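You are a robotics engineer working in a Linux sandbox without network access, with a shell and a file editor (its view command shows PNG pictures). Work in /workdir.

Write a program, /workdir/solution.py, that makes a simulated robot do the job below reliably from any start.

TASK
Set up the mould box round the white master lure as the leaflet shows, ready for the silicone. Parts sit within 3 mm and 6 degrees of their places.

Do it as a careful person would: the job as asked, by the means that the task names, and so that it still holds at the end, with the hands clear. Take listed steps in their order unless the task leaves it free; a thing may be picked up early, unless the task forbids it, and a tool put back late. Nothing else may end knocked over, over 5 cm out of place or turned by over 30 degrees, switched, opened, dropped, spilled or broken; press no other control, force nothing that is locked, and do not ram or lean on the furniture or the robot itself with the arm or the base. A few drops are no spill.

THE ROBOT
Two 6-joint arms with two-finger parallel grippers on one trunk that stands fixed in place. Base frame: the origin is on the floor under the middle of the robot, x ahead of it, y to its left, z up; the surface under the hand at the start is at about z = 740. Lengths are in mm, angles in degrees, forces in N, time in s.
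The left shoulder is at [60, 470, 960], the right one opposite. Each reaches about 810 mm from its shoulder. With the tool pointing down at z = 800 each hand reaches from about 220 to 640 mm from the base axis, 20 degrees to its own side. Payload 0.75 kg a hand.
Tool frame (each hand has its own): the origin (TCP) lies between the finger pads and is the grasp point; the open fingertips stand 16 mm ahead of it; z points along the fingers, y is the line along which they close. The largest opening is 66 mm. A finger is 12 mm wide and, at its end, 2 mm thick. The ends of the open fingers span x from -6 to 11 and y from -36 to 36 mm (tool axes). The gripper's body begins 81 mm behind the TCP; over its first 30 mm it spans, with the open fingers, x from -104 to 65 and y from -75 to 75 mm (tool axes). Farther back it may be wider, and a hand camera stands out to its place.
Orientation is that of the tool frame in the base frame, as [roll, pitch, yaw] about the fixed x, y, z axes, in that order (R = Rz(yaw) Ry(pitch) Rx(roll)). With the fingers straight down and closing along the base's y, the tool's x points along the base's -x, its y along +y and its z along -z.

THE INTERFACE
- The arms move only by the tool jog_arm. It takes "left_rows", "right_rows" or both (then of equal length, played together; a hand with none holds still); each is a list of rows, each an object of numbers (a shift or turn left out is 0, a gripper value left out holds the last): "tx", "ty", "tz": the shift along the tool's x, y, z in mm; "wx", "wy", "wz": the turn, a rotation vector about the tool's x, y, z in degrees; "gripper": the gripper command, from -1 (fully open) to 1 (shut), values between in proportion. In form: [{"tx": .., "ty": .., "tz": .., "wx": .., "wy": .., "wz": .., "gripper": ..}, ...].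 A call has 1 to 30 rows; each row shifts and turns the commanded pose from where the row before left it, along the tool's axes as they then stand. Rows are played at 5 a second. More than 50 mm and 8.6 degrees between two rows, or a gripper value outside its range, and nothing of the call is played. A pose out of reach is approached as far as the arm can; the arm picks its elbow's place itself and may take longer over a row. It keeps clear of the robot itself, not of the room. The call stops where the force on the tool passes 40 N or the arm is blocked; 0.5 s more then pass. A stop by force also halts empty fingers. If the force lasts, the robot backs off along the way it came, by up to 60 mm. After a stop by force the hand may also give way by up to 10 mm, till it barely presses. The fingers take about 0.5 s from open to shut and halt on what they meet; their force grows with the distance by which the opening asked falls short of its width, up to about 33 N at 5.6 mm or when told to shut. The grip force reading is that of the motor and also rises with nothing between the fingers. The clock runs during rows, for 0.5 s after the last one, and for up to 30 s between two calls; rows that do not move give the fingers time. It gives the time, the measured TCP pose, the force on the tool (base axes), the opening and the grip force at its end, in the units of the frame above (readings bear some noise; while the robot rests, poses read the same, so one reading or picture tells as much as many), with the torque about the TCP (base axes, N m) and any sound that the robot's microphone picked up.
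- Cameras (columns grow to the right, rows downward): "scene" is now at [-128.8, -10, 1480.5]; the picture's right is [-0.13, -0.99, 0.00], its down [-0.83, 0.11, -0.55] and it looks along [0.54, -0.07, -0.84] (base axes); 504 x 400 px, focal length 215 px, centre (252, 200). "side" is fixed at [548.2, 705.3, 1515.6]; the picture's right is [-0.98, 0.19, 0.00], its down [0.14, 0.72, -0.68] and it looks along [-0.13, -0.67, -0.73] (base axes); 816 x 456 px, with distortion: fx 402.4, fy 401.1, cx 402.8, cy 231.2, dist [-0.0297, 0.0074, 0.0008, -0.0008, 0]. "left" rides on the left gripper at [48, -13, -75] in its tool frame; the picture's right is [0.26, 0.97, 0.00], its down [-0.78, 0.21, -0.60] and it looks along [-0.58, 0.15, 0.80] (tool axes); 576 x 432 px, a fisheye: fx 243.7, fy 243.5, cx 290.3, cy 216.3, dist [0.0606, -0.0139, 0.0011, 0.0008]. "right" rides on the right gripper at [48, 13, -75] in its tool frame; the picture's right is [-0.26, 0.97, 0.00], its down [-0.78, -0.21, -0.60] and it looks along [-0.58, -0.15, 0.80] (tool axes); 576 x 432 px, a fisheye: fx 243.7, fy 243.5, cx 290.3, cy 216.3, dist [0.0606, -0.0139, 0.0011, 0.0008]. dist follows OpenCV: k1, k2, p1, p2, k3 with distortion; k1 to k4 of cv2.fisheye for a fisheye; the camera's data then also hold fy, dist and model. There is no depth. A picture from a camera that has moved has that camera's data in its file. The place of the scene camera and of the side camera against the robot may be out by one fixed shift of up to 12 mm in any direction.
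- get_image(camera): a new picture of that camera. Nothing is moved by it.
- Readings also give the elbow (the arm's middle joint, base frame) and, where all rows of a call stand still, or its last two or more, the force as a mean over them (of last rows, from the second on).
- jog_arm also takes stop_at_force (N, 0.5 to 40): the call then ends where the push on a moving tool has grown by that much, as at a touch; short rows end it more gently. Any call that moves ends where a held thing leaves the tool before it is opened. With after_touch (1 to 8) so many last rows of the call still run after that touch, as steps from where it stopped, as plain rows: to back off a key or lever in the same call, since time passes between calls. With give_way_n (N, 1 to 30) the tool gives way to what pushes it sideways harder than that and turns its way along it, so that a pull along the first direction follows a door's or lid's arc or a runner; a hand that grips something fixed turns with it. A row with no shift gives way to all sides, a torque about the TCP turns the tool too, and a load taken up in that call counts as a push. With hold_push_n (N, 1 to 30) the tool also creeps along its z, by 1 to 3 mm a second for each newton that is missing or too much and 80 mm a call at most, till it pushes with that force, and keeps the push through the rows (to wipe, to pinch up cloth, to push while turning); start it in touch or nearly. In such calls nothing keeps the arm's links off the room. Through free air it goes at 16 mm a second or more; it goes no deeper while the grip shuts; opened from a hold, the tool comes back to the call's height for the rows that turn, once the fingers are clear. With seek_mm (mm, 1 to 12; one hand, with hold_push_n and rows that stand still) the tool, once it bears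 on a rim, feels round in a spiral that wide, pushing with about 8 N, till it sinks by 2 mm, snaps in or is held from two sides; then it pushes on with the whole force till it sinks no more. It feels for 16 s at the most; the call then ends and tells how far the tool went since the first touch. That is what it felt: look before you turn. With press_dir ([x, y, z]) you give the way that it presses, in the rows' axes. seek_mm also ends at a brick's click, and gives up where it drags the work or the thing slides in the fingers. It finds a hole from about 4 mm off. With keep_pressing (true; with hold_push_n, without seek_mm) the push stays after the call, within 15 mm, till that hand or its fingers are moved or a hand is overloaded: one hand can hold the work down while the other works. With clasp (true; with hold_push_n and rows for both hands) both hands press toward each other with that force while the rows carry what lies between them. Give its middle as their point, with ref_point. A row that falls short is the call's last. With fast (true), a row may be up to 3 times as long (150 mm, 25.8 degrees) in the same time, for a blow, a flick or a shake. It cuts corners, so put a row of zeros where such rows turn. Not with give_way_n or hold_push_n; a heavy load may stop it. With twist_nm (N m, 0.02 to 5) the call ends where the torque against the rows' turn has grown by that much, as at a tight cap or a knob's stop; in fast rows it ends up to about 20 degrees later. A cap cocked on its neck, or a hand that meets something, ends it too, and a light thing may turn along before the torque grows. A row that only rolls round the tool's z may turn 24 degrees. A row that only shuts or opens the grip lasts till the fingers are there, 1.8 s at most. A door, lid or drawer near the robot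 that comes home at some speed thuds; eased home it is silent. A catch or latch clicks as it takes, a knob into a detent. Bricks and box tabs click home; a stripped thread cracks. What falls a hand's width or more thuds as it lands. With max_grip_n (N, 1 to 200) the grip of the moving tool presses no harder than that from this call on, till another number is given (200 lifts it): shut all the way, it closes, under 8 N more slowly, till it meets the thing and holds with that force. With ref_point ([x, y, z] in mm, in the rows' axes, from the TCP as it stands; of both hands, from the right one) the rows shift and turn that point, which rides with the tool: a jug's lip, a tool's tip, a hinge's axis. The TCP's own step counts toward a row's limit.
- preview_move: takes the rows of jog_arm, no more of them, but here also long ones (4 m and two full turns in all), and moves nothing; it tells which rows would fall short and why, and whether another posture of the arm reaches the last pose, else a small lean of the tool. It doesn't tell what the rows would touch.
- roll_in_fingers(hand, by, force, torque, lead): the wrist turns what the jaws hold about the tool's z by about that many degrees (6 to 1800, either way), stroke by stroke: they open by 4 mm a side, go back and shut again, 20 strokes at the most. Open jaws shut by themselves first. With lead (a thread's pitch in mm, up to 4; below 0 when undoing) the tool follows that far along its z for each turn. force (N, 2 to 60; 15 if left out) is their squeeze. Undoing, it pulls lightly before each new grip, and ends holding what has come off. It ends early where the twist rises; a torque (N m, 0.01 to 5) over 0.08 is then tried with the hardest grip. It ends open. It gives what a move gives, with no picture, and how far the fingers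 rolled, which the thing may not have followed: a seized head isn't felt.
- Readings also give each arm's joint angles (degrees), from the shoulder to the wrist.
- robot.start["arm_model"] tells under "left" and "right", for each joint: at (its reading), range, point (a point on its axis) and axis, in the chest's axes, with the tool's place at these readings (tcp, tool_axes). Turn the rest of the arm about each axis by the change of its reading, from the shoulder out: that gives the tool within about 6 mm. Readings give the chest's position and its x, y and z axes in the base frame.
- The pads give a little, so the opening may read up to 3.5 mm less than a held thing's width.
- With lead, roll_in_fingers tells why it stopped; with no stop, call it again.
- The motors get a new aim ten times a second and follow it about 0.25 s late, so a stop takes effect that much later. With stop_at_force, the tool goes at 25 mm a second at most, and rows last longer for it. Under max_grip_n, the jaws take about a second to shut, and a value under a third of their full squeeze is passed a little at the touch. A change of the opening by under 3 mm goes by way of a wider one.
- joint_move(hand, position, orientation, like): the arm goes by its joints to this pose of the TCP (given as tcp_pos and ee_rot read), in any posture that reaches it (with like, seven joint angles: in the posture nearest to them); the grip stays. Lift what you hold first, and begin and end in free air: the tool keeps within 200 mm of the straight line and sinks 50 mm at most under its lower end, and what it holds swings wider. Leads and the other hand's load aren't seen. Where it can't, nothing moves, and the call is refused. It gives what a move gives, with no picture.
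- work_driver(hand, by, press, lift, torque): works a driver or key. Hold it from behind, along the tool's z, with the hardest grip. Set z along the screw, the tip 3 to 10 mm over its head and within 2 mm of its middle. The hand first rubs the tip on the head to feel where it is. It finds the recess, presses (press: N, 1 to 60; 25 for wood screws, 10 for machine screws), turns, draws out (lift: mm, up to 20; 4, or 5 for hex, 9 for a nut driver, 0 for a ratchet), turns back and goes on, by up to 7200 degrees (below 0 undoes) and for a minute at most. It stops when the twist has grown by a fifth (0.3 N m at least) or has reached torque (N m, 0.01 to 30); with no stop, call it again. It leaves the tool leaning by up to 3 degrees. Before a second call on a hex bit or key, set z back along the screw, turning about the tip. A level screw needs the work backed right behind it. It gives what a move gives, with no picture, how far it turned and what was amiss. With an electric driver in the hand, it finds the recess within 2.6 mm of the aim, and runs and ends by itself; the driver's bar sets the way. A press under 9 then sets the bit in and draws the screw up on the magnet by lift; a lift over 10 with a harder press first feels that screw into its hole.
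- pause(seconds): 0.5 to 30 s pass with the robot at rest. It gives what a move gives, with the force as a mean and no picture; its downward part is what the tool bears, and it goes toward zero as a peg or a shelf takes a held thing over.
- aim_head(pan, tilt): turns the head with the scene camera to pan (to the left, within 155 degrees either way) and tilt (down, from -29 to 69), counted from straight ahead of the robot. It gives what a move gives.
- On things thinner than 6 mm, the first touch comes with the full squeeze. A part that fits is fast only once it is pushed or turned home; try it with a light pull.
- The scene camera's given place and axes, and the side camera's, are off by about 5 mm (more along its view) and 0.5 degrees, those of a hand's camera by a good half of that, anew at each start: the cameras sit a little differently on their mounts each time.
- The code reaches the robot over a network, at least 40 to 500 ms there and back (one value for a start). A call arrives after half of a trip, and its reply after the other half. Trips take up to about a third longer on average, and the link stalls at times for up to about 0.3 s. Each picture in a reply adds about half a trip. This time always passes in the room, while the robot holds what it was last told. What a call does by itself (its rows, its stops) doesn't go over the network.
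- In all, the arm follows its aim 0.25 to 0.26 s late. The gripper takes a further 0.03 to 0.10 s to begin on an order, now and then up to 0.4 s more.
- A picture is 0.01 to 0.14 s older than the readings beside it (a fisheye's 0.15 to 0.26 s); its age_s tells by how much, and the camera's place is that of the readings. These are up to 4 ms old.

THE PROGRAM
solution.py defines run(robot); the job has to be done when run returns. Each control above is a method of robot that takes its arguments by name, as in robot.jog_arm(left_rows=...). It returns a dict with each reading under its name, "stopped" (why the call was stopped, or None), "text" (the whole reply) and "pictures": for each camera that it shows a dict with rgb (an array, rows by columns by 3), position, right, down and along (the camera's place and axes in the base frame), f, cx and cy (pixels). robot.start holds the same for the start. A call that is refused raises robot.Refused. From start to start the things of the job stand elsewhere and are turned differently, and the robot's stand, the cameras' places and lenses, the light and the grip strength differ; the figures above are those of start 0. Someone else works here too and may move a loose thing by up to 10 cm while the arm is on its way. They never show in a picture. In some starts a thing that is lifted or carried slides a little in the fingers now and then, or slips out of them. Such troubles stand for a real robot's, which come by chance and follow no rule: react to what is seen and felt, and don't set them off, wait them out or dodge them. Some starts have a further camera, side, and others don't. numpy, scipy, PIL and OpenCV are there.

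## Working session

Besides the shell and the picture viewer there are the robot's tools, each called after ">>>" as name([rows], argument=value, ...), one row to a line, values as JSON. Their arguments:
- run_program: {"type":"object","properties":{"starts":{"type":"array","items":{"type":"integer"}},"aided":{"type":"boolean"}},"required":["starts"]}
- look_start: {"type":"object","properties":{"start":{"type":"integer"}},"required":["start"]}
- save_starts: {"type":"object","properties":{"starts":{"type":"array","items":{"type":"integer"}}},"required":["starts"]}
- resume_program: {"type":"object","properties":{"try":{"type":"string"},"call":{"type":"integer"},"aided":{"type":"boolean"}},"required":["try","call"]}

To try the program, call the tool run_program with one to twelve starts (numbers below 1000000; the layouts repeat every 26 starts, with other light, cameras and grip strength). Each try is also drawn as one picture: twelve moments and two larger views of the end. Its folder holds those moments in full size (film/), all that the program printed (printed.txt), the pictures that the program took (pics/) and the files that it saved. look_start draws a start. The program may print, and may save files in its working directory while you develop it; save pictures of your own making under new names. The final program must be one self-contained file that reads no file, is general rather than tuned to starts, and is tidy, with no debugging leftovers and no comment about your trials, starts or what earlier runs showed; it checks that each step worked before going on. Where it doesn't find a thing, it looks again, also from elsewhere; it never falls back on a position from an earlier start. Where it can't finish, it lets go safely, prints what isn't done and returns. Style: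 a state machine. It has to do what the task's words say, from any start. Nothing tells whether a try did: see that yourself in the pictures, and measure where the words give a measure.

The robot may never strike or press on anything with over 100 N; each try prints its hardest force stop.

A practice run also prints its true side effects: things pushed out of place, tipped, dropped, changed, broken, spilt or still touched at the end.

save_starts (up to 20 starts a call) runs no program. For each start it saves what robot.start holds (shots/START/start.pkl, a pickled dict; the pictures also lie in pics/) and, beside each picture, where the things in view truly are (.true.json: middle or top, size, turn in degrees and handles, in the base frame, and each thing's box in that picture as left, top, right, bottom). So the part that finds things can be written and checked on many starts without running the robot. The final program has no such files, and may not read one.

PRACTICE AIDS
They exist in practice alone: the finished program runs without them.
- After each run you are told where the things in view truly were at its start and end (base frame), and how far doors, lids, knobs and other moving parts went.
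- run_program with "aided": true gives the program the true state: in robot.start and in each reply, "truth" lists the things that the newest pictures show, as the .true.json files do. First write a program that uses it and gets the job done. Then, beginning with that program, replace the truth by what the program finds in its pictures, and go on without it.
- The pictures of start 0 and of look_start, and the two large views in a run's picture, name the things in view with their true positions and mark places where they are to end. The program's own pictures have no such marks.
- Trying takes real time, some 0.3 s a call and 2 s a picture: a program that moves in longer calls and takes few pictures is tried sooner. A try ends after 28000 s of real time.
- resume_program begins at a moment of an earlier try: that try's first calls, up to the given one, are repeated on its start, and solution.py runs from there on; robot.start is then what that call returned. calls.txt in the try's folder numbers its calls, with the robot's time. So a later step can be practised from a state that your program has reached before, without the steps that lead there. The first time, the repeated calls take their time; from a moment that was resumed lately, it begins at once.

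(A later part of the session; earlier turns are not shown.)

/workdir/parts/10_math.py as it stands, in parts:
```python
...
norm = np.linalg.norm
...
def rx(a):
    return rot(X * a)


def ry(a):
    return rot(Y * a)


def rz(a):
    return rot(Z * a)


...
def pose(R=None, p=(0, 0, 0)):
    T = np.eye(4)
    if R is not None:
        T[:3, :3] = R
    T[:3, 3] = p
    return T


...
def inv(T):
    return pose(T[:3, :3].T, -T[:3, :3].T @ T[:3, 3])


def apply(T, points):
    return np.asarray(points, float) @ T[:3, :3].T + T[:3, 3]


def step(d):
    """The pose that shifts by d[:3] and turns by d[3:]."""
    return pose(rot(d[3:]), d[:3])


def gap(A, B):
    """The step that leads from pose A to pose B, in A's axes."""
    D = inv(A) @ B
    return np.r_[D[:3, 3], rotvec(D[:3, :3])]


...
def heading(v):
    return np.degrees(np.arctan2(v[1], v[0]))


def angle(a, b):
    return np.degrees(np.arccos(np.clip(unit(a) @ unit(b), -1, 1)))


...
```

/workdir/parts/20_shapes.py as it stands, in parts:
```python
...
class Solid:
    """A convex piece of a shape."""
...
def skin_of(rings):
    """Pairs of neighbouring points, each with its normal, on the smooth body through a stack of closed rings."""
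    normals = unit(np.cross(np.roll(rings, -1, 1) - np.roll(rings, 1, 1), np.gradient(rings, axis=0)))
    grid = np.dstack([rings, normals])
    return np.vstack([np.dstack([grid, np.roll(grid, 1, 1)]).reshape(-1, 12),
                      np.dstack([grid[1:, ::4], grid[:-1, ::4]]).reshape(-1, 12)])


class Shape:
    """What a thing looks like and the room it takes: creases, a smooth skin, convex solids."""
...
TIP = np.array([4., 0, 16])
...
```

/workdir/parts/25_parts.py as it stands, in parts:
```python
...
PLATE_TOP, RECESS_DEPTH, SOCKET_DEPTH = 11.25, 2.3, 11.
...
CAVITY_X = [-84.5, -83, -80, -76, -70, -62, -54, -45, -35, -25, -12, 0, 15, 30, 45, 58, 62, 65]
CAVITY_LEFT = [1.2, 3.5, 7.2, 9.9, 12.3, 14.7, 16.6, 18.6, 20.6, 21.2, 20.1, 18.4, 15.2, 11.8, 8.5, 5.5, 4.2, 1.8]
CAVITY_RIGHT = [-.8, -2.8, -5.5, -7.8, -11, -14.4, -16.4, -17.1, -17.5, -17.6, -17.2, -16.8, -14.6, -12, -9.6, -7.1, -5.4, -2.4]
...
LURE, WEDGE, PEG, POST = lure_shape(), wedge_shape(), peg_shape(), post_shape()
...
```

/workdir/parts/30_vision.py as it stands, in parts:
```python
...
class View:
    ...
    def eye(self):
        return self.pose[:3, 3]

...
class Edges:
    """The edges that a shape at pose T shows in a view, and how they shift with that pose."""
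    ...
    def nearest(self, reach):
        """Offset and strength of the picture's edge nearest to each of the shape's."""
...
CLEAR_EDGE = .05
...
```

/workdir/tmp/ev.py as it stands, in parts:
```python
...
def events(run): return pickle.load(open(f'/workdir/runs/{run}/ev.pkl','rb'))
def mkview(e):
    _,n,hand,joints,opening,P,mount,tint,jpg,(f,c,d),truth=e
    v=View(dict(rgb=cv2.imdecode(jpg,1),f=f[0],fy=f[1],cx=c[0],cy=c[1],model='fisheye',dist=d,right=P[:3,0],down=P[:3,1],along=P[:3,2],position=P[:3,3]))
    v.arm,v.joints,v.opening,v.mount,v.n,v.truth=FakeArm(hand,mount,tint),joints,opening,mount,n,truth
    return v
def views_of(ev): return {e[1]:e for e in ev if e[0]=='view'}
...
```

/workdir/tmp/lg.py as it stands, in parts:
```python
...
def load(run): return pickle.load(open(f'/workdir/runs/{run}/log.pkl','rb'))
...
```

```bash
cd /workdir; for s in 13 1 24 16; do echo == $s; awk '/CHOOSE (long|short) wall/{f=1} f' runs/015_start$s/log.txt | grep -v -E "judge .* True|hover|APPROACH GRASP|SET_DOWN" | cut -c8-150 | awk '{ if ($2=="obs") {n++; if (n==2||n==4) print} else if ($2=="sink") {k++} else { if (k) print "   sinks",k; k=0; n=0; print}}' | head -34; done;  python3 tmp/ev.py 015_start17 133 134 135 137 138 140 cols=3
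```

```text
== 13
c342 CHOOSE long wall [ 510.9 -357.8  777.0] -> [  0.0 -32.0] r tilt-15 o21[ 0  0 10] r tilt-15 o15[ 0  0 10]
c354 GRASP p96 hold [-0.2 -0.0  0.0  0.1  0.0  0.4] 0.99/82 o4.0 F 30.1
c359   obs p98 [-0.6 -0.7 61.0 -0.2  0.0  0.1] 0.93/80 hold [-0.2  0.1 -0.1 -0.3  0.1  0.3] 0.97/94 o4.0 TRUE [-0.6 -0.2 60.8] t0
   sinks 1
c368 CHECK long wall p99 0.94/176 TRUE [0.4 0.8 0.8] t0
c368 CHOOSE long wall [ 575.0 -357.0  777.0] -> [ 0.0 32.0] r tilt0 o21[ 0  0 10] r tilt0 o15[ 0  0 10]
c380 GRASP p102 hold [-0.1  0.3  9.3 -0.2 -4.3 -0.0] 0.94/84 o4.0 F 29.8
c384   obs p104 [-0.1  0.0 61.1  0.0  0.2 -0.0] 0.79/43 hold [-0.1  0.5  9.3 -0.5 -4.2 -0.4] 0.95/84 o4.0 TRUE [ 1.6 -0.8 57.8] t4
   sinks 1
c393 CHECK long wall p105 0.92/111 TRUE [0.6 1.2 0.8] t0
c393 CHOOSE short wall [ 444.0 -304.3  777.0] -> [103.0   0.0] r tilt25 o21[ 0  0 10] r tilt25 o15[ 0  0 10]
c405 GRASP p108 hold [-1.2 -0.1 -0.6  0.2 -0.1  0.1] 0.63/123 o4.0 F 30.3
c409   obs p110 [ 0.3  1.7 65.6  0.9 -0.0 -0.0] 0.63/117 hold [-0.9 -0.1 -0.7 -0.1  0.0  0.2] 0.66/125 o4.0 TRUE [-3.3  0.4 67.8] t1
c420   obs p112 [ 2.7  1.9 47.9  0.1 -0.8  0.4] 0.62/103 hold [-0.8 -0.1 -0.8 -0.3  0.4 -0.3] 0.62/109 o4.0 TRUE [-1.3  0.4 50.8] t1
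   sinks 6
c441 CHECK short wall p116 0.89/37 TRUE [-0.7 -0.7  0.8] t0
c441 CHOOSE short wall [ 445.6 -414.3  777.0] -> [-103.0    0.0] r tilt0 o21[ 0  0 10] r tilt0 o15[ 0  0 10]
c453 GRASP p119 hold [ 1.1 -0.0 -1.0 -0.1  0.1  0.3] 0.62/101 o4.0 F 30.3
c457   obs p121 [-0.8 -1.1 58.6 -0.1  0.2  0.2] 0.88/73 hold [ 1.2  0.1 -1.1 -0.8  0.1  0.1] 0.41/107 o4.0 TRUE [ 0.7 -1.3 58.8] t1
   sinks 1
c468 CHECK short wall p122 0.49/39 TRUE [ 1.2 -0.4  0.8] t0
c473 INSPECT CHOOSE p124
c477 FINISH DONE p124
== 1
c656 CHOOSE long wall [ 615.5 -420.0  777.0] -> [  0.0 -32.0] r tilt0 o21[ 0  0 10] r tilt0 o15[ 0  0 10]
c668 GRASP p169 hold [ 1.2 -0.0 -0.3 -0.7  0.1  0.2] 0.92/96 o4.2 F 26.3
c672   obs p171 [ 0.1  0.1 61.0  0.4  0.0  0.0] 1.00/82 hold [ 1.2 -0.1 -0.3 -0.5  0.0  0.2] 0.99/101 o4.2 TRUE [ 0.0  2.2 61.8] t0
   sinks 2
c685 CHECK long wall p173 0.78/149 TRUE [0.0 1.2 0.8] t0
c685 CHOOSE long wall [ 550.1 -419.6  777.0] -> [ 0.0 32.0] r tilt0 o21[ 0  0 10] r tilt0 o15[ 0  0 10]
c697 GRASP p176 hold [ 0.1 -0.1  0.6 -0.1 -0.1  0.2] 1.00/96 o4.2 F 25.9
c701   obs p178 [ 0.8 -0.1 60.0  0.0  0.3  0.0] 0.74/38 hold [ 0.1 -0.1  0.5 -0.2 -0.1  0.2] 0.91/102 o4.2 TRUE [-1.0  0.8 60.8] t0
   sinks 1
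c710 CHECK long wall p179 0.96/164 TRUE [-1.0  0.8  0.8] t1
c710 CHOOSE short wall [ 485.6 -473.9  777.0] -> [103.0   0.0] r tilt-10 o21[ 0  0 10] r tilt-10 o15[ 0  0 10]
c722 GRASP p182 hold [ 0.3 -0.1 -0.7 -0.2 -0.1  0.1] 0.43/70 o3.8 F 26.0
c726   obs p184 [ 0.8  0.8 64.4  0.6  0.0  0.2] 0.99/137 hold [ 1.2  0.1 -1.1 -0.5 -2.0 -0.1] 0.68/102 o3.8 TRUE [-0.5  1.0 64.8] t2
   sinks 2
c739 CHECK short wall p186 0.94/51 TRUE [-1.5  1.0  0.8] t0
c739 CHOOSE short wall [ 486.7 -363.7  777.0] -> [-103.0    0.0] r tilt0 o21[ 0  0 10] r tilt0 o15[ 0  0 10]
c741 TIME UP
== 24
c507 CHOOSE long wall [ 635.2 -357.4  777.0] -> [  0.0 -32.0] r tilt25 o21[ 0  0 10] r tilt25 o15[ 0  0 10]
c519 GRASP p140 hold [-0.5  0.1 -0.1  0.0  0.0  0.5] 1.00/87 o4.0 F 33.0
c523   obs p142 [ 2.1 -0.5 66.3  0.1 -0.6 -0.1] 1.00/48 hold [-0.4  0.1 -0.1 -0.2 -0.1  0.6] 1.00/86 o4.0 TRUE [ 2.0  0.2 66.8] t1
   sinks 2
c538 CHECK long wall p144 0.89/127 TRUE [1.0 1.2 0.8] t0
c538 CHOOSE long wall [ 569.8 -354.8  777.0] -> [ 0.0 32.0] r tilt20 o21[ 0  0 10] r tilt20 o15[ 0  0 10]
c550 GRASP p147 hold [-0.0 -0.1 -0.1  0.1  0.1  0.3] 0.98/83 o4.0 F 33.6
c554   obs p149 [-0.3  0.1 63.7  0.1 -0.0 -0.1] 0.99/36 hold [-0.1  0.1 -0.3 -0.3  0.3  0.5] 1.00/86 o4.0 TRUE [ 0.0 -0.2 63.8] t0
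   sinks 1
c563 CHECK long wall p150 0.74/128 TRUE [0.0 0.8 0.8] t0
c563 CHOOSE short wall [ 503.2 -407.0  777.0] -> [103.0   0.0] r tilt0 o21[ 0  0 10] r tilt0 o21[ 0  0 10] l tilt35 o21[ 8  0 10] l tilt35 o15[
c575 GRASP p153 hold [ 0.8 -0.1 -0.4  0.0  0.0  0.3] 0.44/106 o4.0 F 33.2
c583 CHECK SETBACK the short wall did not stay where it was set down p155
c586 RECOVER CHOOSE p155
c592   judge peg False 0.00/0 [-0.0 -0.0 -0.0 -0.0 -0.0 -0.0] [ 0.0 -0.0] 0.70/179 TRUE [0.5 1.0 0.0] t0
c596   judge peg False 0.00/0 [-0.0 -0.0 -0.0 -0.0 -0.0 -0.0] [ 0.0 -0.0] 0.95/64 TRUE [-0.4  0.5  0.0] t0
c599 INSPECT CHOOSE p159
c641 SEARCH CHOOSE p174
c641 CHOOSE short wall [ 508.1 -297.2  777.0] -> [-103.0    0.0] r tilt0 o21[ 0  0 10] r tilt0 o15[ 0  0 10]
c653 GRASP p177 hold [ 0.2 -0.0 -0.5 -0.2  0.2  0.1] 0.42/110 o4.0 F 32.9
c657   obs p179 [-0.7  0.4 59.9  0.1 -0.1 -0.1] 0.89/76 hold [ 0.5  0.1 -0.5 -0.7  0.4  0.0] 0.64/104 o4.0 TRUE [-0.8 -0.1 59.8] t1
   sinks 1
c668 CHECK short wall p180 0.95/38 TRUE [ 1.2 -0.1  0.8] t0
c676 TIME UP
== 16
c420 CHOOSE long wall [ 532.6 -390.4  777.0] -> [  0.0 -32.0] r tilt-20 o21[ 0  0 10] r tilt-20 o15[ 0  0 10]
c432 GRASP p113 hold [-2.4  0.4  9.4 -2.0  2.3  0.7] 0.94/88 o4.0 F 33.2
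c437   obs p115 [-3.4 -3.7 51.0 -0.7  0.2  0.3] 0.92/110 hold [-2.4  0.5  9.5 -1.5  2.2  0.3] 1.00/90 o4.0 TRUE [-4.0 -4.7 50.8] t4
c449   obs p117 [-0.4  0.4 39.4  0.2  1.0 -0.4] 0.92/73 hold [-2.5  0.1  9.7 -0.4  2.0  1.0] 0.99/97 o4.0 TRUE [ 0.0 -1.7 39.8] t7
   sinks 14
c521 SEAT SETBACK the long wall would not go into its place p129
c523 RECOVER CARRY p129
c531 CHECK long wall p131 0.46/130 TRUE [-17.1  10.6 -21.6] t90
c541 INSPECT CHOOSE p133
c541 CHOOSE long wall [ 597.4 -389.1  777.0] -> [  0.0 -32.0] r tilt-20 o21[ 0  0 10] r tilt-20 o15[ 0  0 10]
c552 GRASP p136 hold [-0.2  0.0 -0.5 -0.6  0.1  0.2] 0.86/82 o4.0 F 33.0
c557   obs p138 [ 2.0 -0.3 61.7  0.4 -0.3  0.3] 0.98/77 hold [-0.3  0.7 -0.1  0.1 -0.1  0.4] 0.97/93 o4.0 TRUE [ 1.0  0.3 57.8] t1
c568   obs p140 [ 1.6  1.2 38.8 -0.0 -0.1  0.1] 0.98/71 hold [-0.4  0.7  0.1  0.1 -0.2  0.3] 0.97/91 o4.0 TRUE [ 1.0  1.3 34.8] t0
   sinks 4
c585 CHECK long wall p142 0.97/150 TRUE [0.0 1.3 0.8] t0
c585 CHOOSE long wall [321.0 -80.3 763.8] -> [ 0.0 32.0] r tilt5 o21[ 0  0 10] r tilt5 o15[ 0  0 10]
c588 APPROACH CHOOSE p143 0.41/144 [321.0 -80.3 763.8] [305.0, -69.0, 742.0]
c618 SEARCH CHOOSE p154
c618 CHOOSE SETBACK no way was found to move the long wall p154
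c620 RECOVER CHOOSE p154
c626 INSPECT CHOOSE p156
c665 SEARCH CHOOSE p171
c670 TIME UP
```

View /workdir/tmp/a.png

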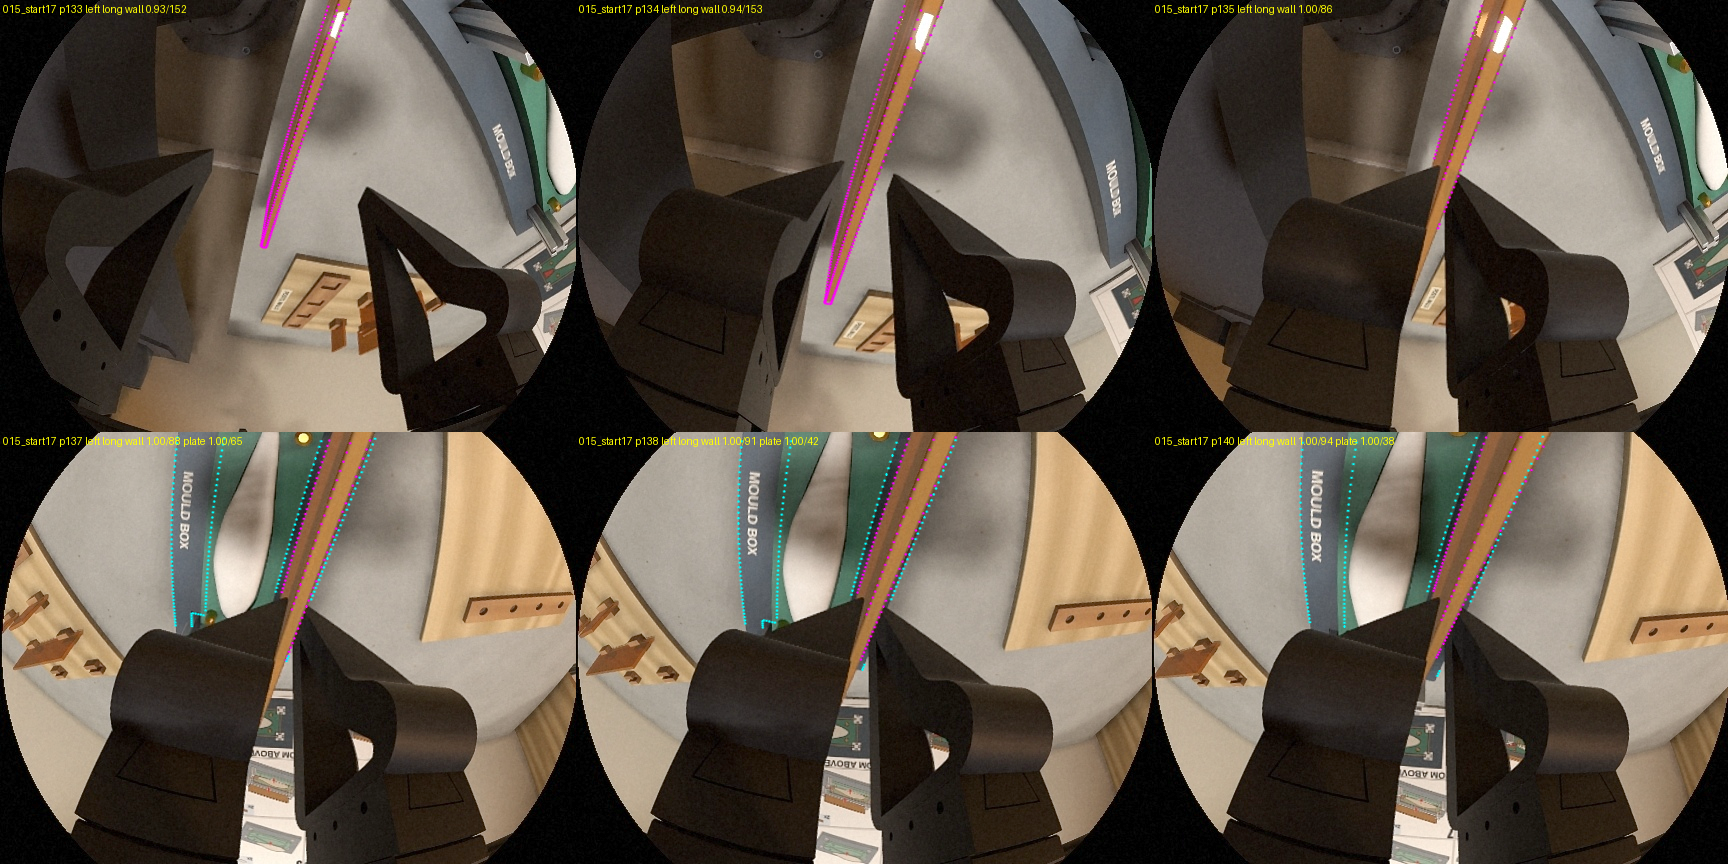

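```bash
cd /workdir; python3 tmp/ev.py 015_start13 106 108 110 119 015_start24 153 179 cols=3 r=170 size=480
```

```text
(no output)
```

View /workdir/tmp/a.png

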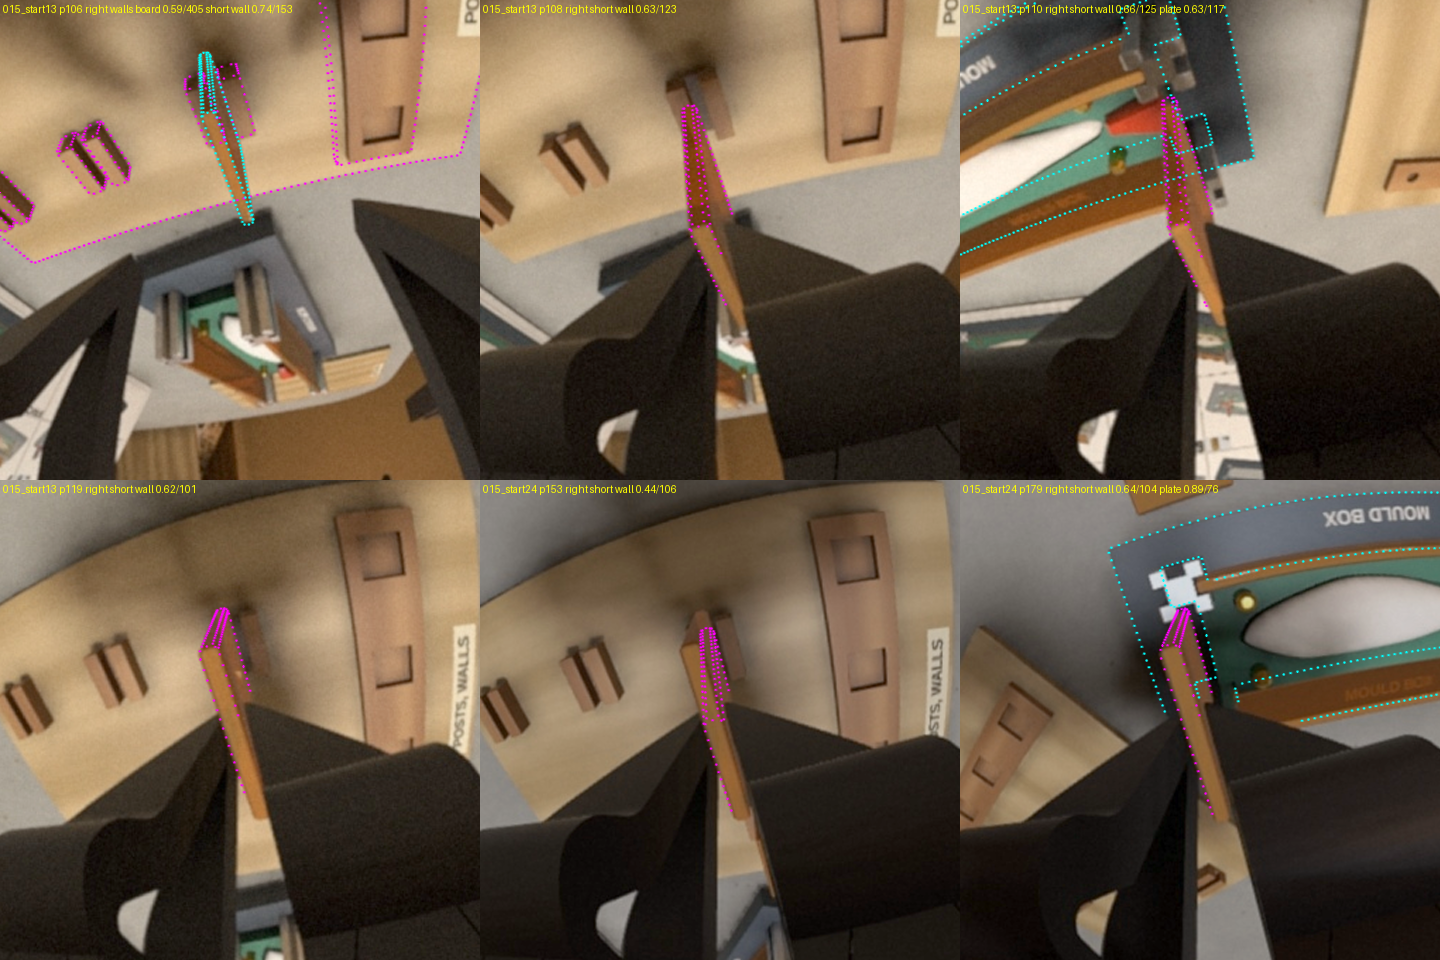

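```bash
cd /workdir; python3 tmp/ev.py 015_start17 28 29 30 015_start11 46 47 48 cols=3 r=215 size=560
```

```text
(no output)
```

View /workdir/tmp/a.png

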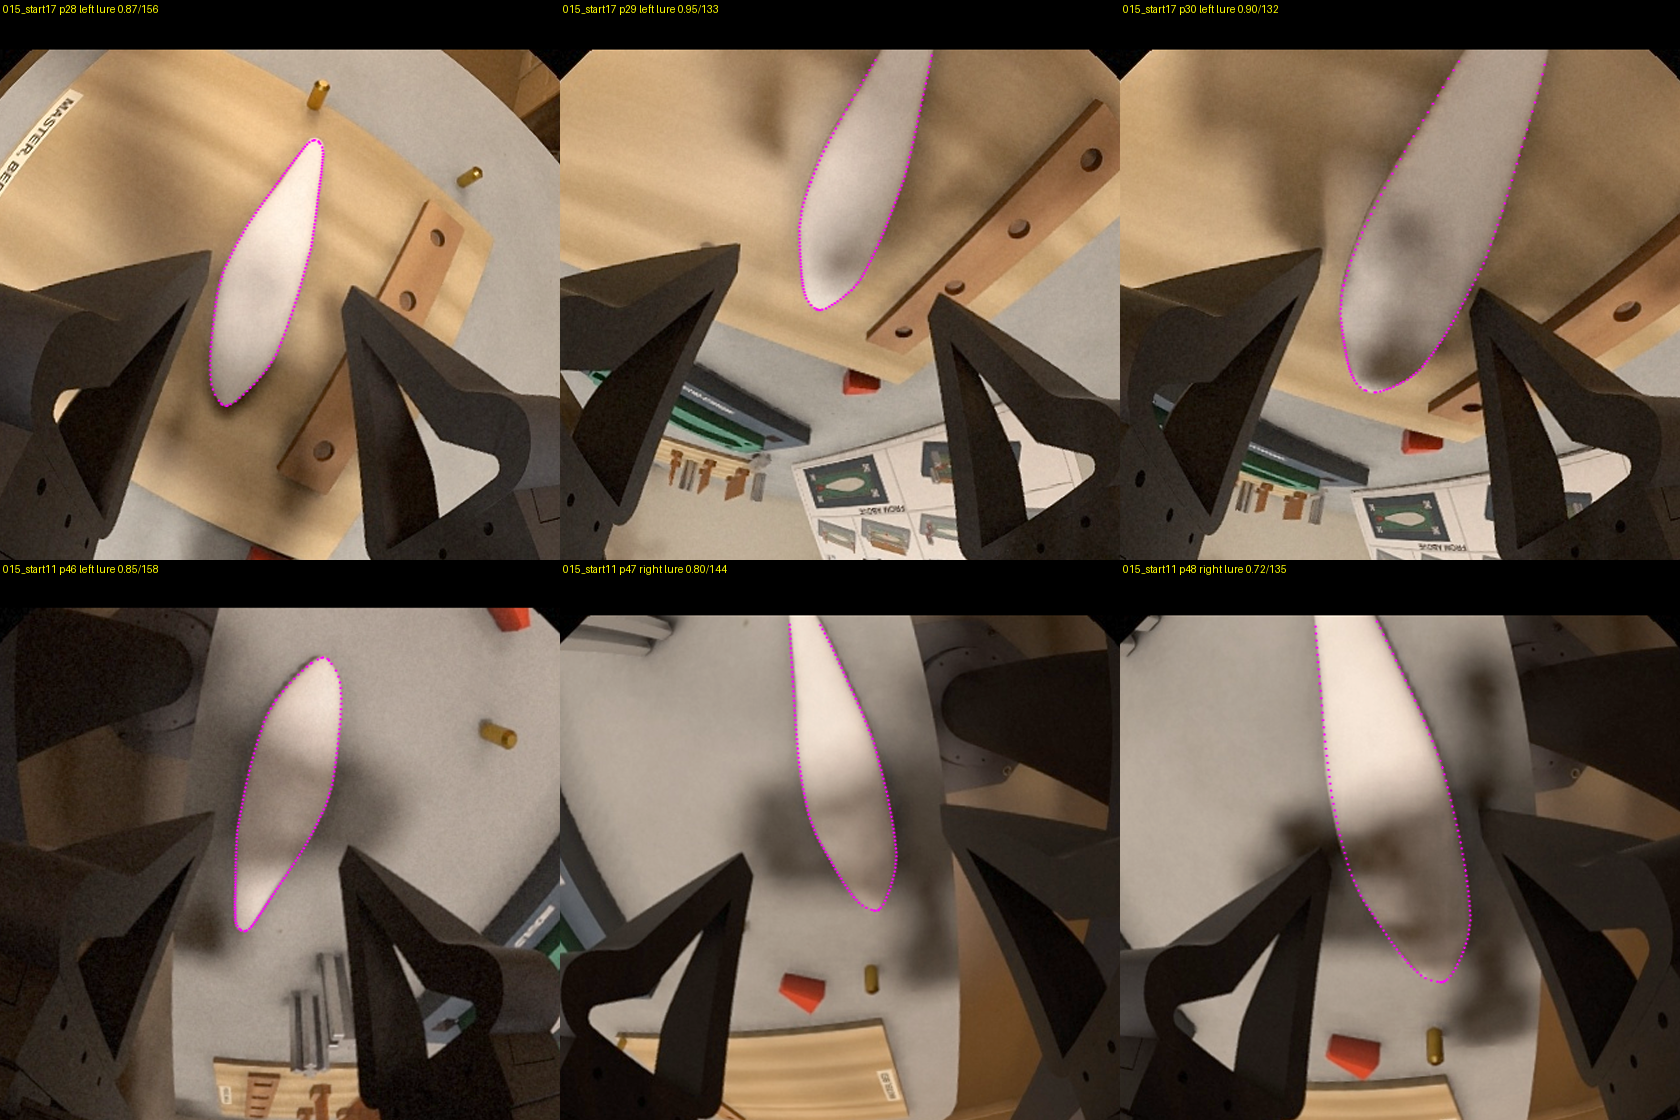

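```bash
cd /workdir
cat > tmp/lb0.py <<'E'
"""collect views of the resting lure, grouped by static segment"""
import sys; sys.path.insert(0,'/workdir/tmp')
from ev import *
segs=[]
for run in sorted(os.listdir('/workdir/runs')):
    if run[:3] not in('013','014','015') : continue
    try: ev=events(run)
    except Exception: continue
    V=views_of(ev); M=collections.defaultdict(dict)
    for e in ev:
        if e[0]=='match' and e[2]: M[e[1]][e[2]]=e
    cur=None
    for n,e in V.items():
        d={t['name']:t for t in e[10]}; t=d.get('master lure')
        if not t or n<=18: continue
        c=np.array(t['centre']); seated=abs(c[2]-777)<1.5 and 'parting bed' in d and norm(c[:2]-d['parting bed']['centre'][:2])<15
        if not(seated or c[2] in(749,758)) or t['tilt']>3: cur=None; continue
        v=mkview(e)
        if seated:
            m=M[n].get('plate')
            if not m or m[5]<.88 or m[6]<110 or 'mould plate' not in d: continue
            p=d['mould plate']; P=v.pose@inv(m[7])@m[4]
            Pt=min((pose(rz(p['yaw']+k),(*p['centre'][:2],751.25)) for k in(0,180)),key=lambda T:angle(T[:3,0],P[:3,0]))
            if cur is None or not cur['seated'] or norm(c-cur['c'])>1.5: cur=None
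            else: Pt=cur['Pt']
            cam=Pt@inv(P)@v.pose
        else:
            if 'lure' not in M[n] or e[4]<42: continue
            cam=v.pose; Pt=None
            if cur is not None and (cur['seated'] or norm(c-cur['c'])>1.1): cur=None
        if cur is None:
            cur=dict(run=run,seated=seated,c=c,t=t,Pt=Pt,views=[],bed=d.get('parting bed')); segs.append(cur)
        m=M[n].get('lure')
        cur['views'].append((e[:10]+(None,),cam,m and cam@inv(m[7])@m[4]))
pickle.dump(segs,open('/workdir/tmp/lure_segs.pkl','wb'))
print(len(segs),sum(len(s['views']) for s in segs),sum(len(s['views']) for s in segs if s['seated']))
for s in segs[:60:4]:
    T=[v[2] for v in s['views'] if v[2] is not None]
    print(s['run'],s['seated'],len(s['views']),s['t']['yaw'],s['t']['tilt'],T and (heading(T[0][:3,0]).round(1),np.degrees(T[0][2,:2])))
E
python3 tmp/lb0.py
```

```text
67 440 325
013_start0 False 2 -94.0 2 (np.float64(-93.7), array([-0.86, -0.17]))
013_start1 False 3 115.0 2 (np.float64(-9.8), array([-5.02,  1.1 ]))
013_start12 True 7 -29.0 2 (np.float64(-28.2), array([-1.58, -0.13]))
013_start17 False 3 3.0 2 (np.float64(3.6), array([-2.02, -3.26]))
013_start5 False 3 144.0 2 (np.float64(144.7), array([-2.36, -0.39]))
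014_start1 False 2 121.0 2 (np.float64(120.6), array([-0.68,  5.8 ]))
014_start11 False 3 -95.0 2 (np.float64(-95.2), array([-3.3 , -4.42]))
014_start12 True 4 -28.0 0 (np.float64(-27.4), array([ 1.15, -0.21]))
014_start17 False 2 -80.0 2 (np.float64(-79.6), array([-1.7 , -5.28]))
014_start22 False 2 179.0 2 (np.float64(179.4), array([-2.93,  0.91]))
014_start5 True 6 -96.0 2 (np.float64(-95.2), array([ 0.15, -0.03]))
015_start1 True 27 -87.0 2 []
015_start11 True 29 85.0 0 (np.float64(86.3), array([ 0.95, -0.03]))
015_start16 False 2 -82.0 2 (np.float64(-82.6), array([-1.8 ,  5.03]))
015_start17 True 21 154.0 0 (np.float64(154.4), array([ 0.63, -0.26]))
```

```bash
cd /workdir; cat > tmp/lb1.py <<'E'
import sys; sys.path.insert(0,'/workdir/tmp')
from ev import *
segs=pickle.load(open('/workdir/tmp/lure_segs.pkl','rb'))
KX=np.array([-74.4,-73,-70,-65,-58,-48,-36,-22,-8,8,25,42,56,66,71.5,74.4]); K=len(KX)
l,r=(np.interp(KX-9.5,CAVITY_X,s) for s in(CAVITY_LEFT,CAVITY_RIGHT))
h=np.maximum((l-r)/2-.9,.4)
P0=np.r_[(l+r)/2-1.7,h,0*h,.52*h,0,0,0]   # cy, wy, cz, wz, dhead, dtail, squareness
from scipy.interpolate import PchipInterpolator as PI
XS=np.r_[-74.4,-74,np.arange(-73,74,2),74,74.4]; A=np.arange(24)*np.pi/12
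def rings_of(P):
    cy,wy,cz,wz=(np.interp(XS,KX,P[i*K:i*K+K])[:,None] for i in range(4)); sq=1+P[-1]*np.sin(2*A)**2
    x=XS+np.interp(XS,(-74.4,-40,40,74.4),(P[-3],0,0,P[-2]))
    return np.stack([x[:,None]+0*A,cy+wy*np.cos(A)*sq,cz+wz*np.sin(A)*sq],-1)
def shape_of(P):
    g=rings_of(P); return Shape([Solid(g[i:j:4,::3].reshape(-1,3)*(1,.9,.9)) for i,j in((1,46),(45,78))],skin=[skin_of(g)])
def dpoints(P,pts):
    W=np.array([np.interp(pts[:,0],KX,np.eye(K)[k]) for k in range(K)]).T
    cy,wy,cz,wz=(W@P[i*K:i*K+K] for i in range(4)); a=np.arctan2((pts[:,2]-cz)/np.maximum(wz,.2),(pts[:,1]-cy)/np.maximum(wy,.2))
    D=np.zeros((len(pts),3,len(P))); D[:,1,:K]=W; D[:,1,K:2*K]=W*np.cos(a)[:,None]; D[:,2,2*K:3*K]=W; D[:,2,3*K:4*K]=W*np.sin(a)[:,None]
    D[:,0,-3]=np.interp(pts[:,0],(-74.4,-40),(1,0)); D[:,0,-2]=np.interp(pts[:,0],(40,74.4),(0,1)); s=np.sin(2*a)**2
    D[:,1,-1]=wy*np.cos(a)*s; D[:,2,-1]=wz*np.sin(a)*s
    return D
use=[]
for s in segs:
    t=s['t']; s['T0']=pose(rz(t['yaw'])@ry(t['tilt']),s['c']+(0,0,.2*s['seated']))
    step_=max(1,len(s['views'])//8); s['V']=[]
    for e,cam,m in s['views'][::step_]:
        v=mkview(e); tool=v.tool; v.pose=cam; s['V'].append([v,cam.copy()])
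    s['T']=s['T0'].copy()
    if not s['seated']:
        ms=[m for _,_,m in s['views'] if m is not None and norm(m[:3,3]-s['c'])<8 and angle(m[:3,0],s['T0'][:3,0])<6]
        if not ms: continue
        s['T'][:2,3]=np.mean([m[:2,3] for m in ms],0); s['T'][:3,:3]=s['T0'][:3,:3]@rx(np.mean([np.degrees(m[2,1]) for m in ms]))
    use.append(s)
P=P0.copy(); nP=len(P)
for it,reach in enumerate((5,4,3,3,2,2,2,2)):
    sh=shape_of(P); H=np.diag(np.r_[np.full(4*K,1/1.5**2),1,1,100.]); 
    D2=np.diff(np.eye(K),2,axis=0)
    for i in range(4): H[i*K:i*K+K,i*K:i*K+K]+=D2.T@D2/.4**2
    g=-H@(P-P0); blocks=[]; ag=[]
    for s in use:
        nv=len(s['V']); n=6+6*nv; Hs=np.zeros((n,n)); Hc=np.zeros((n,nP)); gs=np.zeros(n)
        sg=np.array([.5,.5,.5,2,.4,.5]) if s['seated'] else np.array([3,3,.5,5,.4,.7])
        Hs[:6,:6]=np.diag(sg**-2.); gs[:6]=-gap(s['T0'],s['T'])/sg**2
        for j,(v,cam) in enumerate(s['V']):
            sl=slice(6+6*j,12+6*j); sv=np.array([.4,.4,.4,.2,.2,.2])*(1 if s['seated'] else 2)
            cur=gap(s['T'],cam@inv(v.pose)@s['T']); Hs[sl,sl]=np.diag(sv**-2.); gs[sl]=-cur/sv**2
            e=Edges(v,sh,s['T'],[(PEG,pose(None,apply(v.tool,TIP)))] if v.opening<42 else ())
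            if e.count<30: continue
            o,st=e.nearest(reach); w=np.minimum(st/CLEAR_EDGE,1)**2/(1+(o/(.35*reach))**2)**2/2
            ag.append(((np.abs(o)<.9)*np.minimum(st/CLEAR_EDGE,1)).mean())
            Jp=np.einsum('ni,nip->np',e.jacobian[:,:3],dpoints(P,e.points)); J=np.zeros((e.count,n)); J[:,:6]=e.jacobian; J[:,sl]=e.jacobian
            Hs+=J.T@(J*w[:,None]); Hc+=J.T@(Jp*w[:,None]); H+=Jp.T@(Jp*w[:,None]); gs+=J.T@(w*o); g+=Jp.T@(w*o)
        Hi=np.linalg.inv(Hs); H-=Hc.T@Hi@Hc; g-=Hc.T@Hi@gs; blocks.append((Hi,Hc,gs))
    d=np.linalg.solve(H,g)*(it>0); P=P+d
    for s,(Hi,Hc,gs) in zip(use,blocks):
        x=Hi@(gs-Hc@d); s['T']=s['T']@step(x[:6])
        for j,(v,cam) in enumerate(s['V']): v.pose=s['T']@inv(step(x[6+6*j:12+6*j]))@inv(s['T'])@v.pose
    print(it,len(ag),np.mean(ag).round(3),np.abs(d).max().round(2))
np.set_printoptions(precision=1)
print(KX)
for i,n in enumerate('cy wy cz wz'.split()): print(n,P[i*K:i*K+K],'\n  d',(P-P0)[i*K:i*K+K])
print(P[-3:].round(2).tolist()); pickle.dump((KX,P),open('/workdir/tmp/lure_P.pkl','wb'))
for s in use:
    if s['seated'] and len(s['V'])>3:
        B=s['Pt']@pose(rz(0 if angle(s['Pt'][:3,0],s['T'][:3,0])<90 else 180),(0,0,PLATE_TOP-RECESS_DEPTH+16)); print(s['run'],gap(B,s['T']),s['t']['tilt'])
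print(np.mean([gap(s['T0'],s['T']) for s in use if not s['seated']],0),np.mean([gap(s['T0'],s['T']) for s in use if s['seated']],0), np.array([np.degrees(s['T'][2,1]) for s in use if not s['seated']]))
E
time python3 tmp/lb1.py
```

```text
0 239 0.562 0.0
1 238 0.803 0.94
2 238 0.894 0.29
3 238 0.929 0.14
4 238 0.941 0.09
5 238 0.943 0.08
6 238 0.944 0.08
7 238 0.943 0.04
[-74.4 -73.  -70.  -65.  -58.  -48.  -36.  -22.   -8.    8.   25.   42.   56.   66.   71.5  74.4]
cy [-1.7 -1.4 -0.8 -0.7 -1.3 -1.8 -1.   0.1 -0.1 -0.7 -1.7 -2.4 -2.6 -2.5 -2.2 -1.9] 
  d [-0.3 -0.1  0.   0.  -0.1 -0.2 -0.   0.1  0.   0.1 -0.2 -0.5 -0.3 -0.   0.1  0.1]
wy [ 1.   2.9  5.8  8.6 11.7 14.8 16.8 18.3 18.  16.7 13.2  9.5  7.3  5.5  4.   1.3] 
  d [ 0.   0.1  0.  -0.   0.   0.  -0.1  0.1 -0.1 -0.1 -0.7 -1.  -0.6 -0.2  0.1  0. ]
cz [0.7 0.8 0.8 0.8 0.8 0.8 0.8 0.8 0.7 0.7 0.6 0.3 0.2 0.3 0.4 0.5] 
  d [0.7 0.8 0.8 0.8 0.8 0.8 0.8 0.8 0.7 0.7 0.6 0.3 0.2 0.3 0.4 0.5]
wz [0.9 2.2 4.  5.5 6.8 8.  8.5 9.  8.7 8.  6.8 5.5 4.3 3.2 2.1 0.5] 
  d [ 0.4  0.8  1.   1.   0.8  0.3 -0.3 -0.5 -0.7 -0.7 -0.4  0.   0.2  0.3  0.1 -0.2]
[0.1, -0.45, 0.07]
013_start12 [-9.1  3.1  0.9  0.   2.  -1.5] 2
013_start5 [-9.7  2.1  0.8 -0.4  1.9 -0.1] 2
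014_start12 [-6.9  2.4  1.2 -0.4  0.  -0.8] 0
014_start5 [-9.1  3.2  0.6  0.2  1.8 -0.8] 2
015_start1 [-9.2  1.   0.7 -1.3  1.9  1.2] 2
015_start1 [-8.3  1.4  0.8 -1.8  2.   1.1] 2
015_start11 [-7.1  1.4  1.  -0.5 -0.   0.3] 0
015_start11 [-6.5  0.5  1.2 -1.5 -0.1  0.4] 0
015_start13 [-9.2  2.8  1.1 -0.6  2.  -0.9] 2
015_start16 [-9.5  1.9  0.6  0.   1.8 -0.6] 2
015_start17 [-6.6  2.7  1.1  1.5 -0.1 -0. ] 0
015_start17 [-5.1  2.5  1.4 -1.4  0.1 -0.6] 0
015_start18 [-9.5  1.   0.7  1.7  1.8 -0.2] 2
015_start22 [-8.5  3.1  0.6 -0.5  1.9 -0.9] 2
015_start24 [-8.1  0.9  1.  -1.7  1.7  0.2] 2
015_start24 [-8.   0.8  0.7 -1.7  1.9  0.1] 2
[-0.5 -0.7  0.1 -0.   0.   0. ] [ 0.1  0.  -0.1 -0.4 -0.1 -0. ] [ 3.1  0.4 -3.6 -3.  -3.3 -0.8 -0.7  3.4 -2.2  0.1 -2.6  2.7 -4.8 -1.1  0.   0.6  1.3 -1.5 -1.9 -0.3 -0.6  0.9 -1.4 -0.2  0.5 -0.9  3.8 -0.5  2.8 -1.9  1.1  1.  -0.8  0.6 -1.7 -1.2  1.3 -0.5  5.4
  4.4 -2.5  3.4 -0.9  0.9]
real	0m4.525s
user	0m4.220s
sys	0m0.492s
```

```bash
cd /workdir; sed -i 's/P0=np.r_\[(l+r)\/2-1.7,h,0\*h,/P0=np.r_[(l+r)\/2-1.7,h,0*h+.2,/; s/H=np.diag(np.r_\[np.full(4\*K,1\/1.5\*\*2),1,1,100.\]);/H=np.diag(np.r_[np.repeat([.4,.4,3000,.4],K),1,1,100.]);/' tmp/lb1.py; python3 tmp/lb1.py | cut -c1-150 | sed -n 8,36p
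```

```text
7 238 0.943 0.06
[-74.4 -73.  -70.  -65.  -58.  -48.  -36.  -22.   -8.    8.   25.   42.   56.   66.   71.5  74.4]
cy [-1.8 -1.4 -0.8 -0.7 -1.3 -1.8 -1.   0.1 -0.1 -0.8 -1.7 -2.4 -2.6 -2.5 -2.2 -1.9] 
  d [-0.3 -0.1  0.   0.  -0.1 -0.2 -0.   0.1  0.   0.1 -0.2 -0.5 -0.3 -0.   0.1  0.1]
wy [ 1.   2.9  5.8  8.7 11.7 14.8 16.8 18.4 18.  16.7 13.2  9.5  7.3  5.5  4.1  1.3] 
  d [ 0.1  0.1  0.1  0.   0.1  0.1 -0.   0.1 -0.  -0.1 -0.7 -1.  -0.6 -0.2  0.2  0. ]
cz [0.2 0.2 0.2 0.2 0.2 0.2 0.2 0.2 0.2 0.2 0.2 0.2 0.2 0.2 0.2 0.2] 
  d [ 0.  0.  0. -0.  0.  0.  0.  0.  0.  0.  0. -0. -0. -0.  0.  0.]
wz [1.  2.5 4.2 5.7 7.  8.2 8.8 9.4 9.1 8.4 7.1 5.5 4.2 3.2 2.2 0.5] 
  d [ 0.5  1.   1.3  1.2  1.   0.6  0.1 -0.1 -0.3 -0.4 -0.2  0.   0.2  0.2  0.2 -0.1]
[0.02, -0.39, 0.07]
013_start12 [-9.   3.1  1.  -0.3  2.1 -1.5] 2
013_start5 [-9.7  2.1  0.9 -0.3  2.  -0.2] 2
014_start12 [-6.8  2.4  1.3 -0.8  0.2 -0.8] 0
014_start5 [-9.2  3.2  0.8 -0.   1.9 -0.8] 2
015_start1 [-9.2  1.   0.8 -1.   2.   1.1] 2
015_start1 [-8.2  1.4  1.  -1.6  2.1  1. ] 2
015_start11 [-7.2  1.4  1.1 -0.3  0.1  0.3] 0
015_start11 [-6.5  0.5  1.4 -1.3 -0.   0.4] 0
015_start13 [-9.   2.7  1.9  1.9  2.4 -0.9] 2
015_start16 [-9.6  2.   0.8 -0.9  1.9 -0.7] 2
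015_start17 [-6.7  2.7  1.2  1.4 -0.  -0. ] 0
015_start17 [-5.2  2.4  1.7 -0.9  0.2 -0.6] 0
015_start18 [-9.4  1.   0.9  1.3  1.9 -0.2] 2
015_start22 [-8.5  3.1  0.8 -0.9  2.  -0.9] 2
015_start24 [-8.1  0.9  1.2 -1.2  1.8  0.2] 2
015_start24 [-8.1  0.7  0.9 -1.   1.9  0.1] 2
[-0.5 -0.7  0.1 -0.2  0.1  0. ] [ 0.1  0.   0.1 -0.3  0.  -0. ] [ 2.5  0.1 -2.5 -2.4 -2.4 -1.9 -0.8  3.5 -1.6  0.5 -2.7  2.3 -5.2 -1.3 -0.5  0.1  1.3 
  3.5 -2.9  3.  -1.6  0.7]
```

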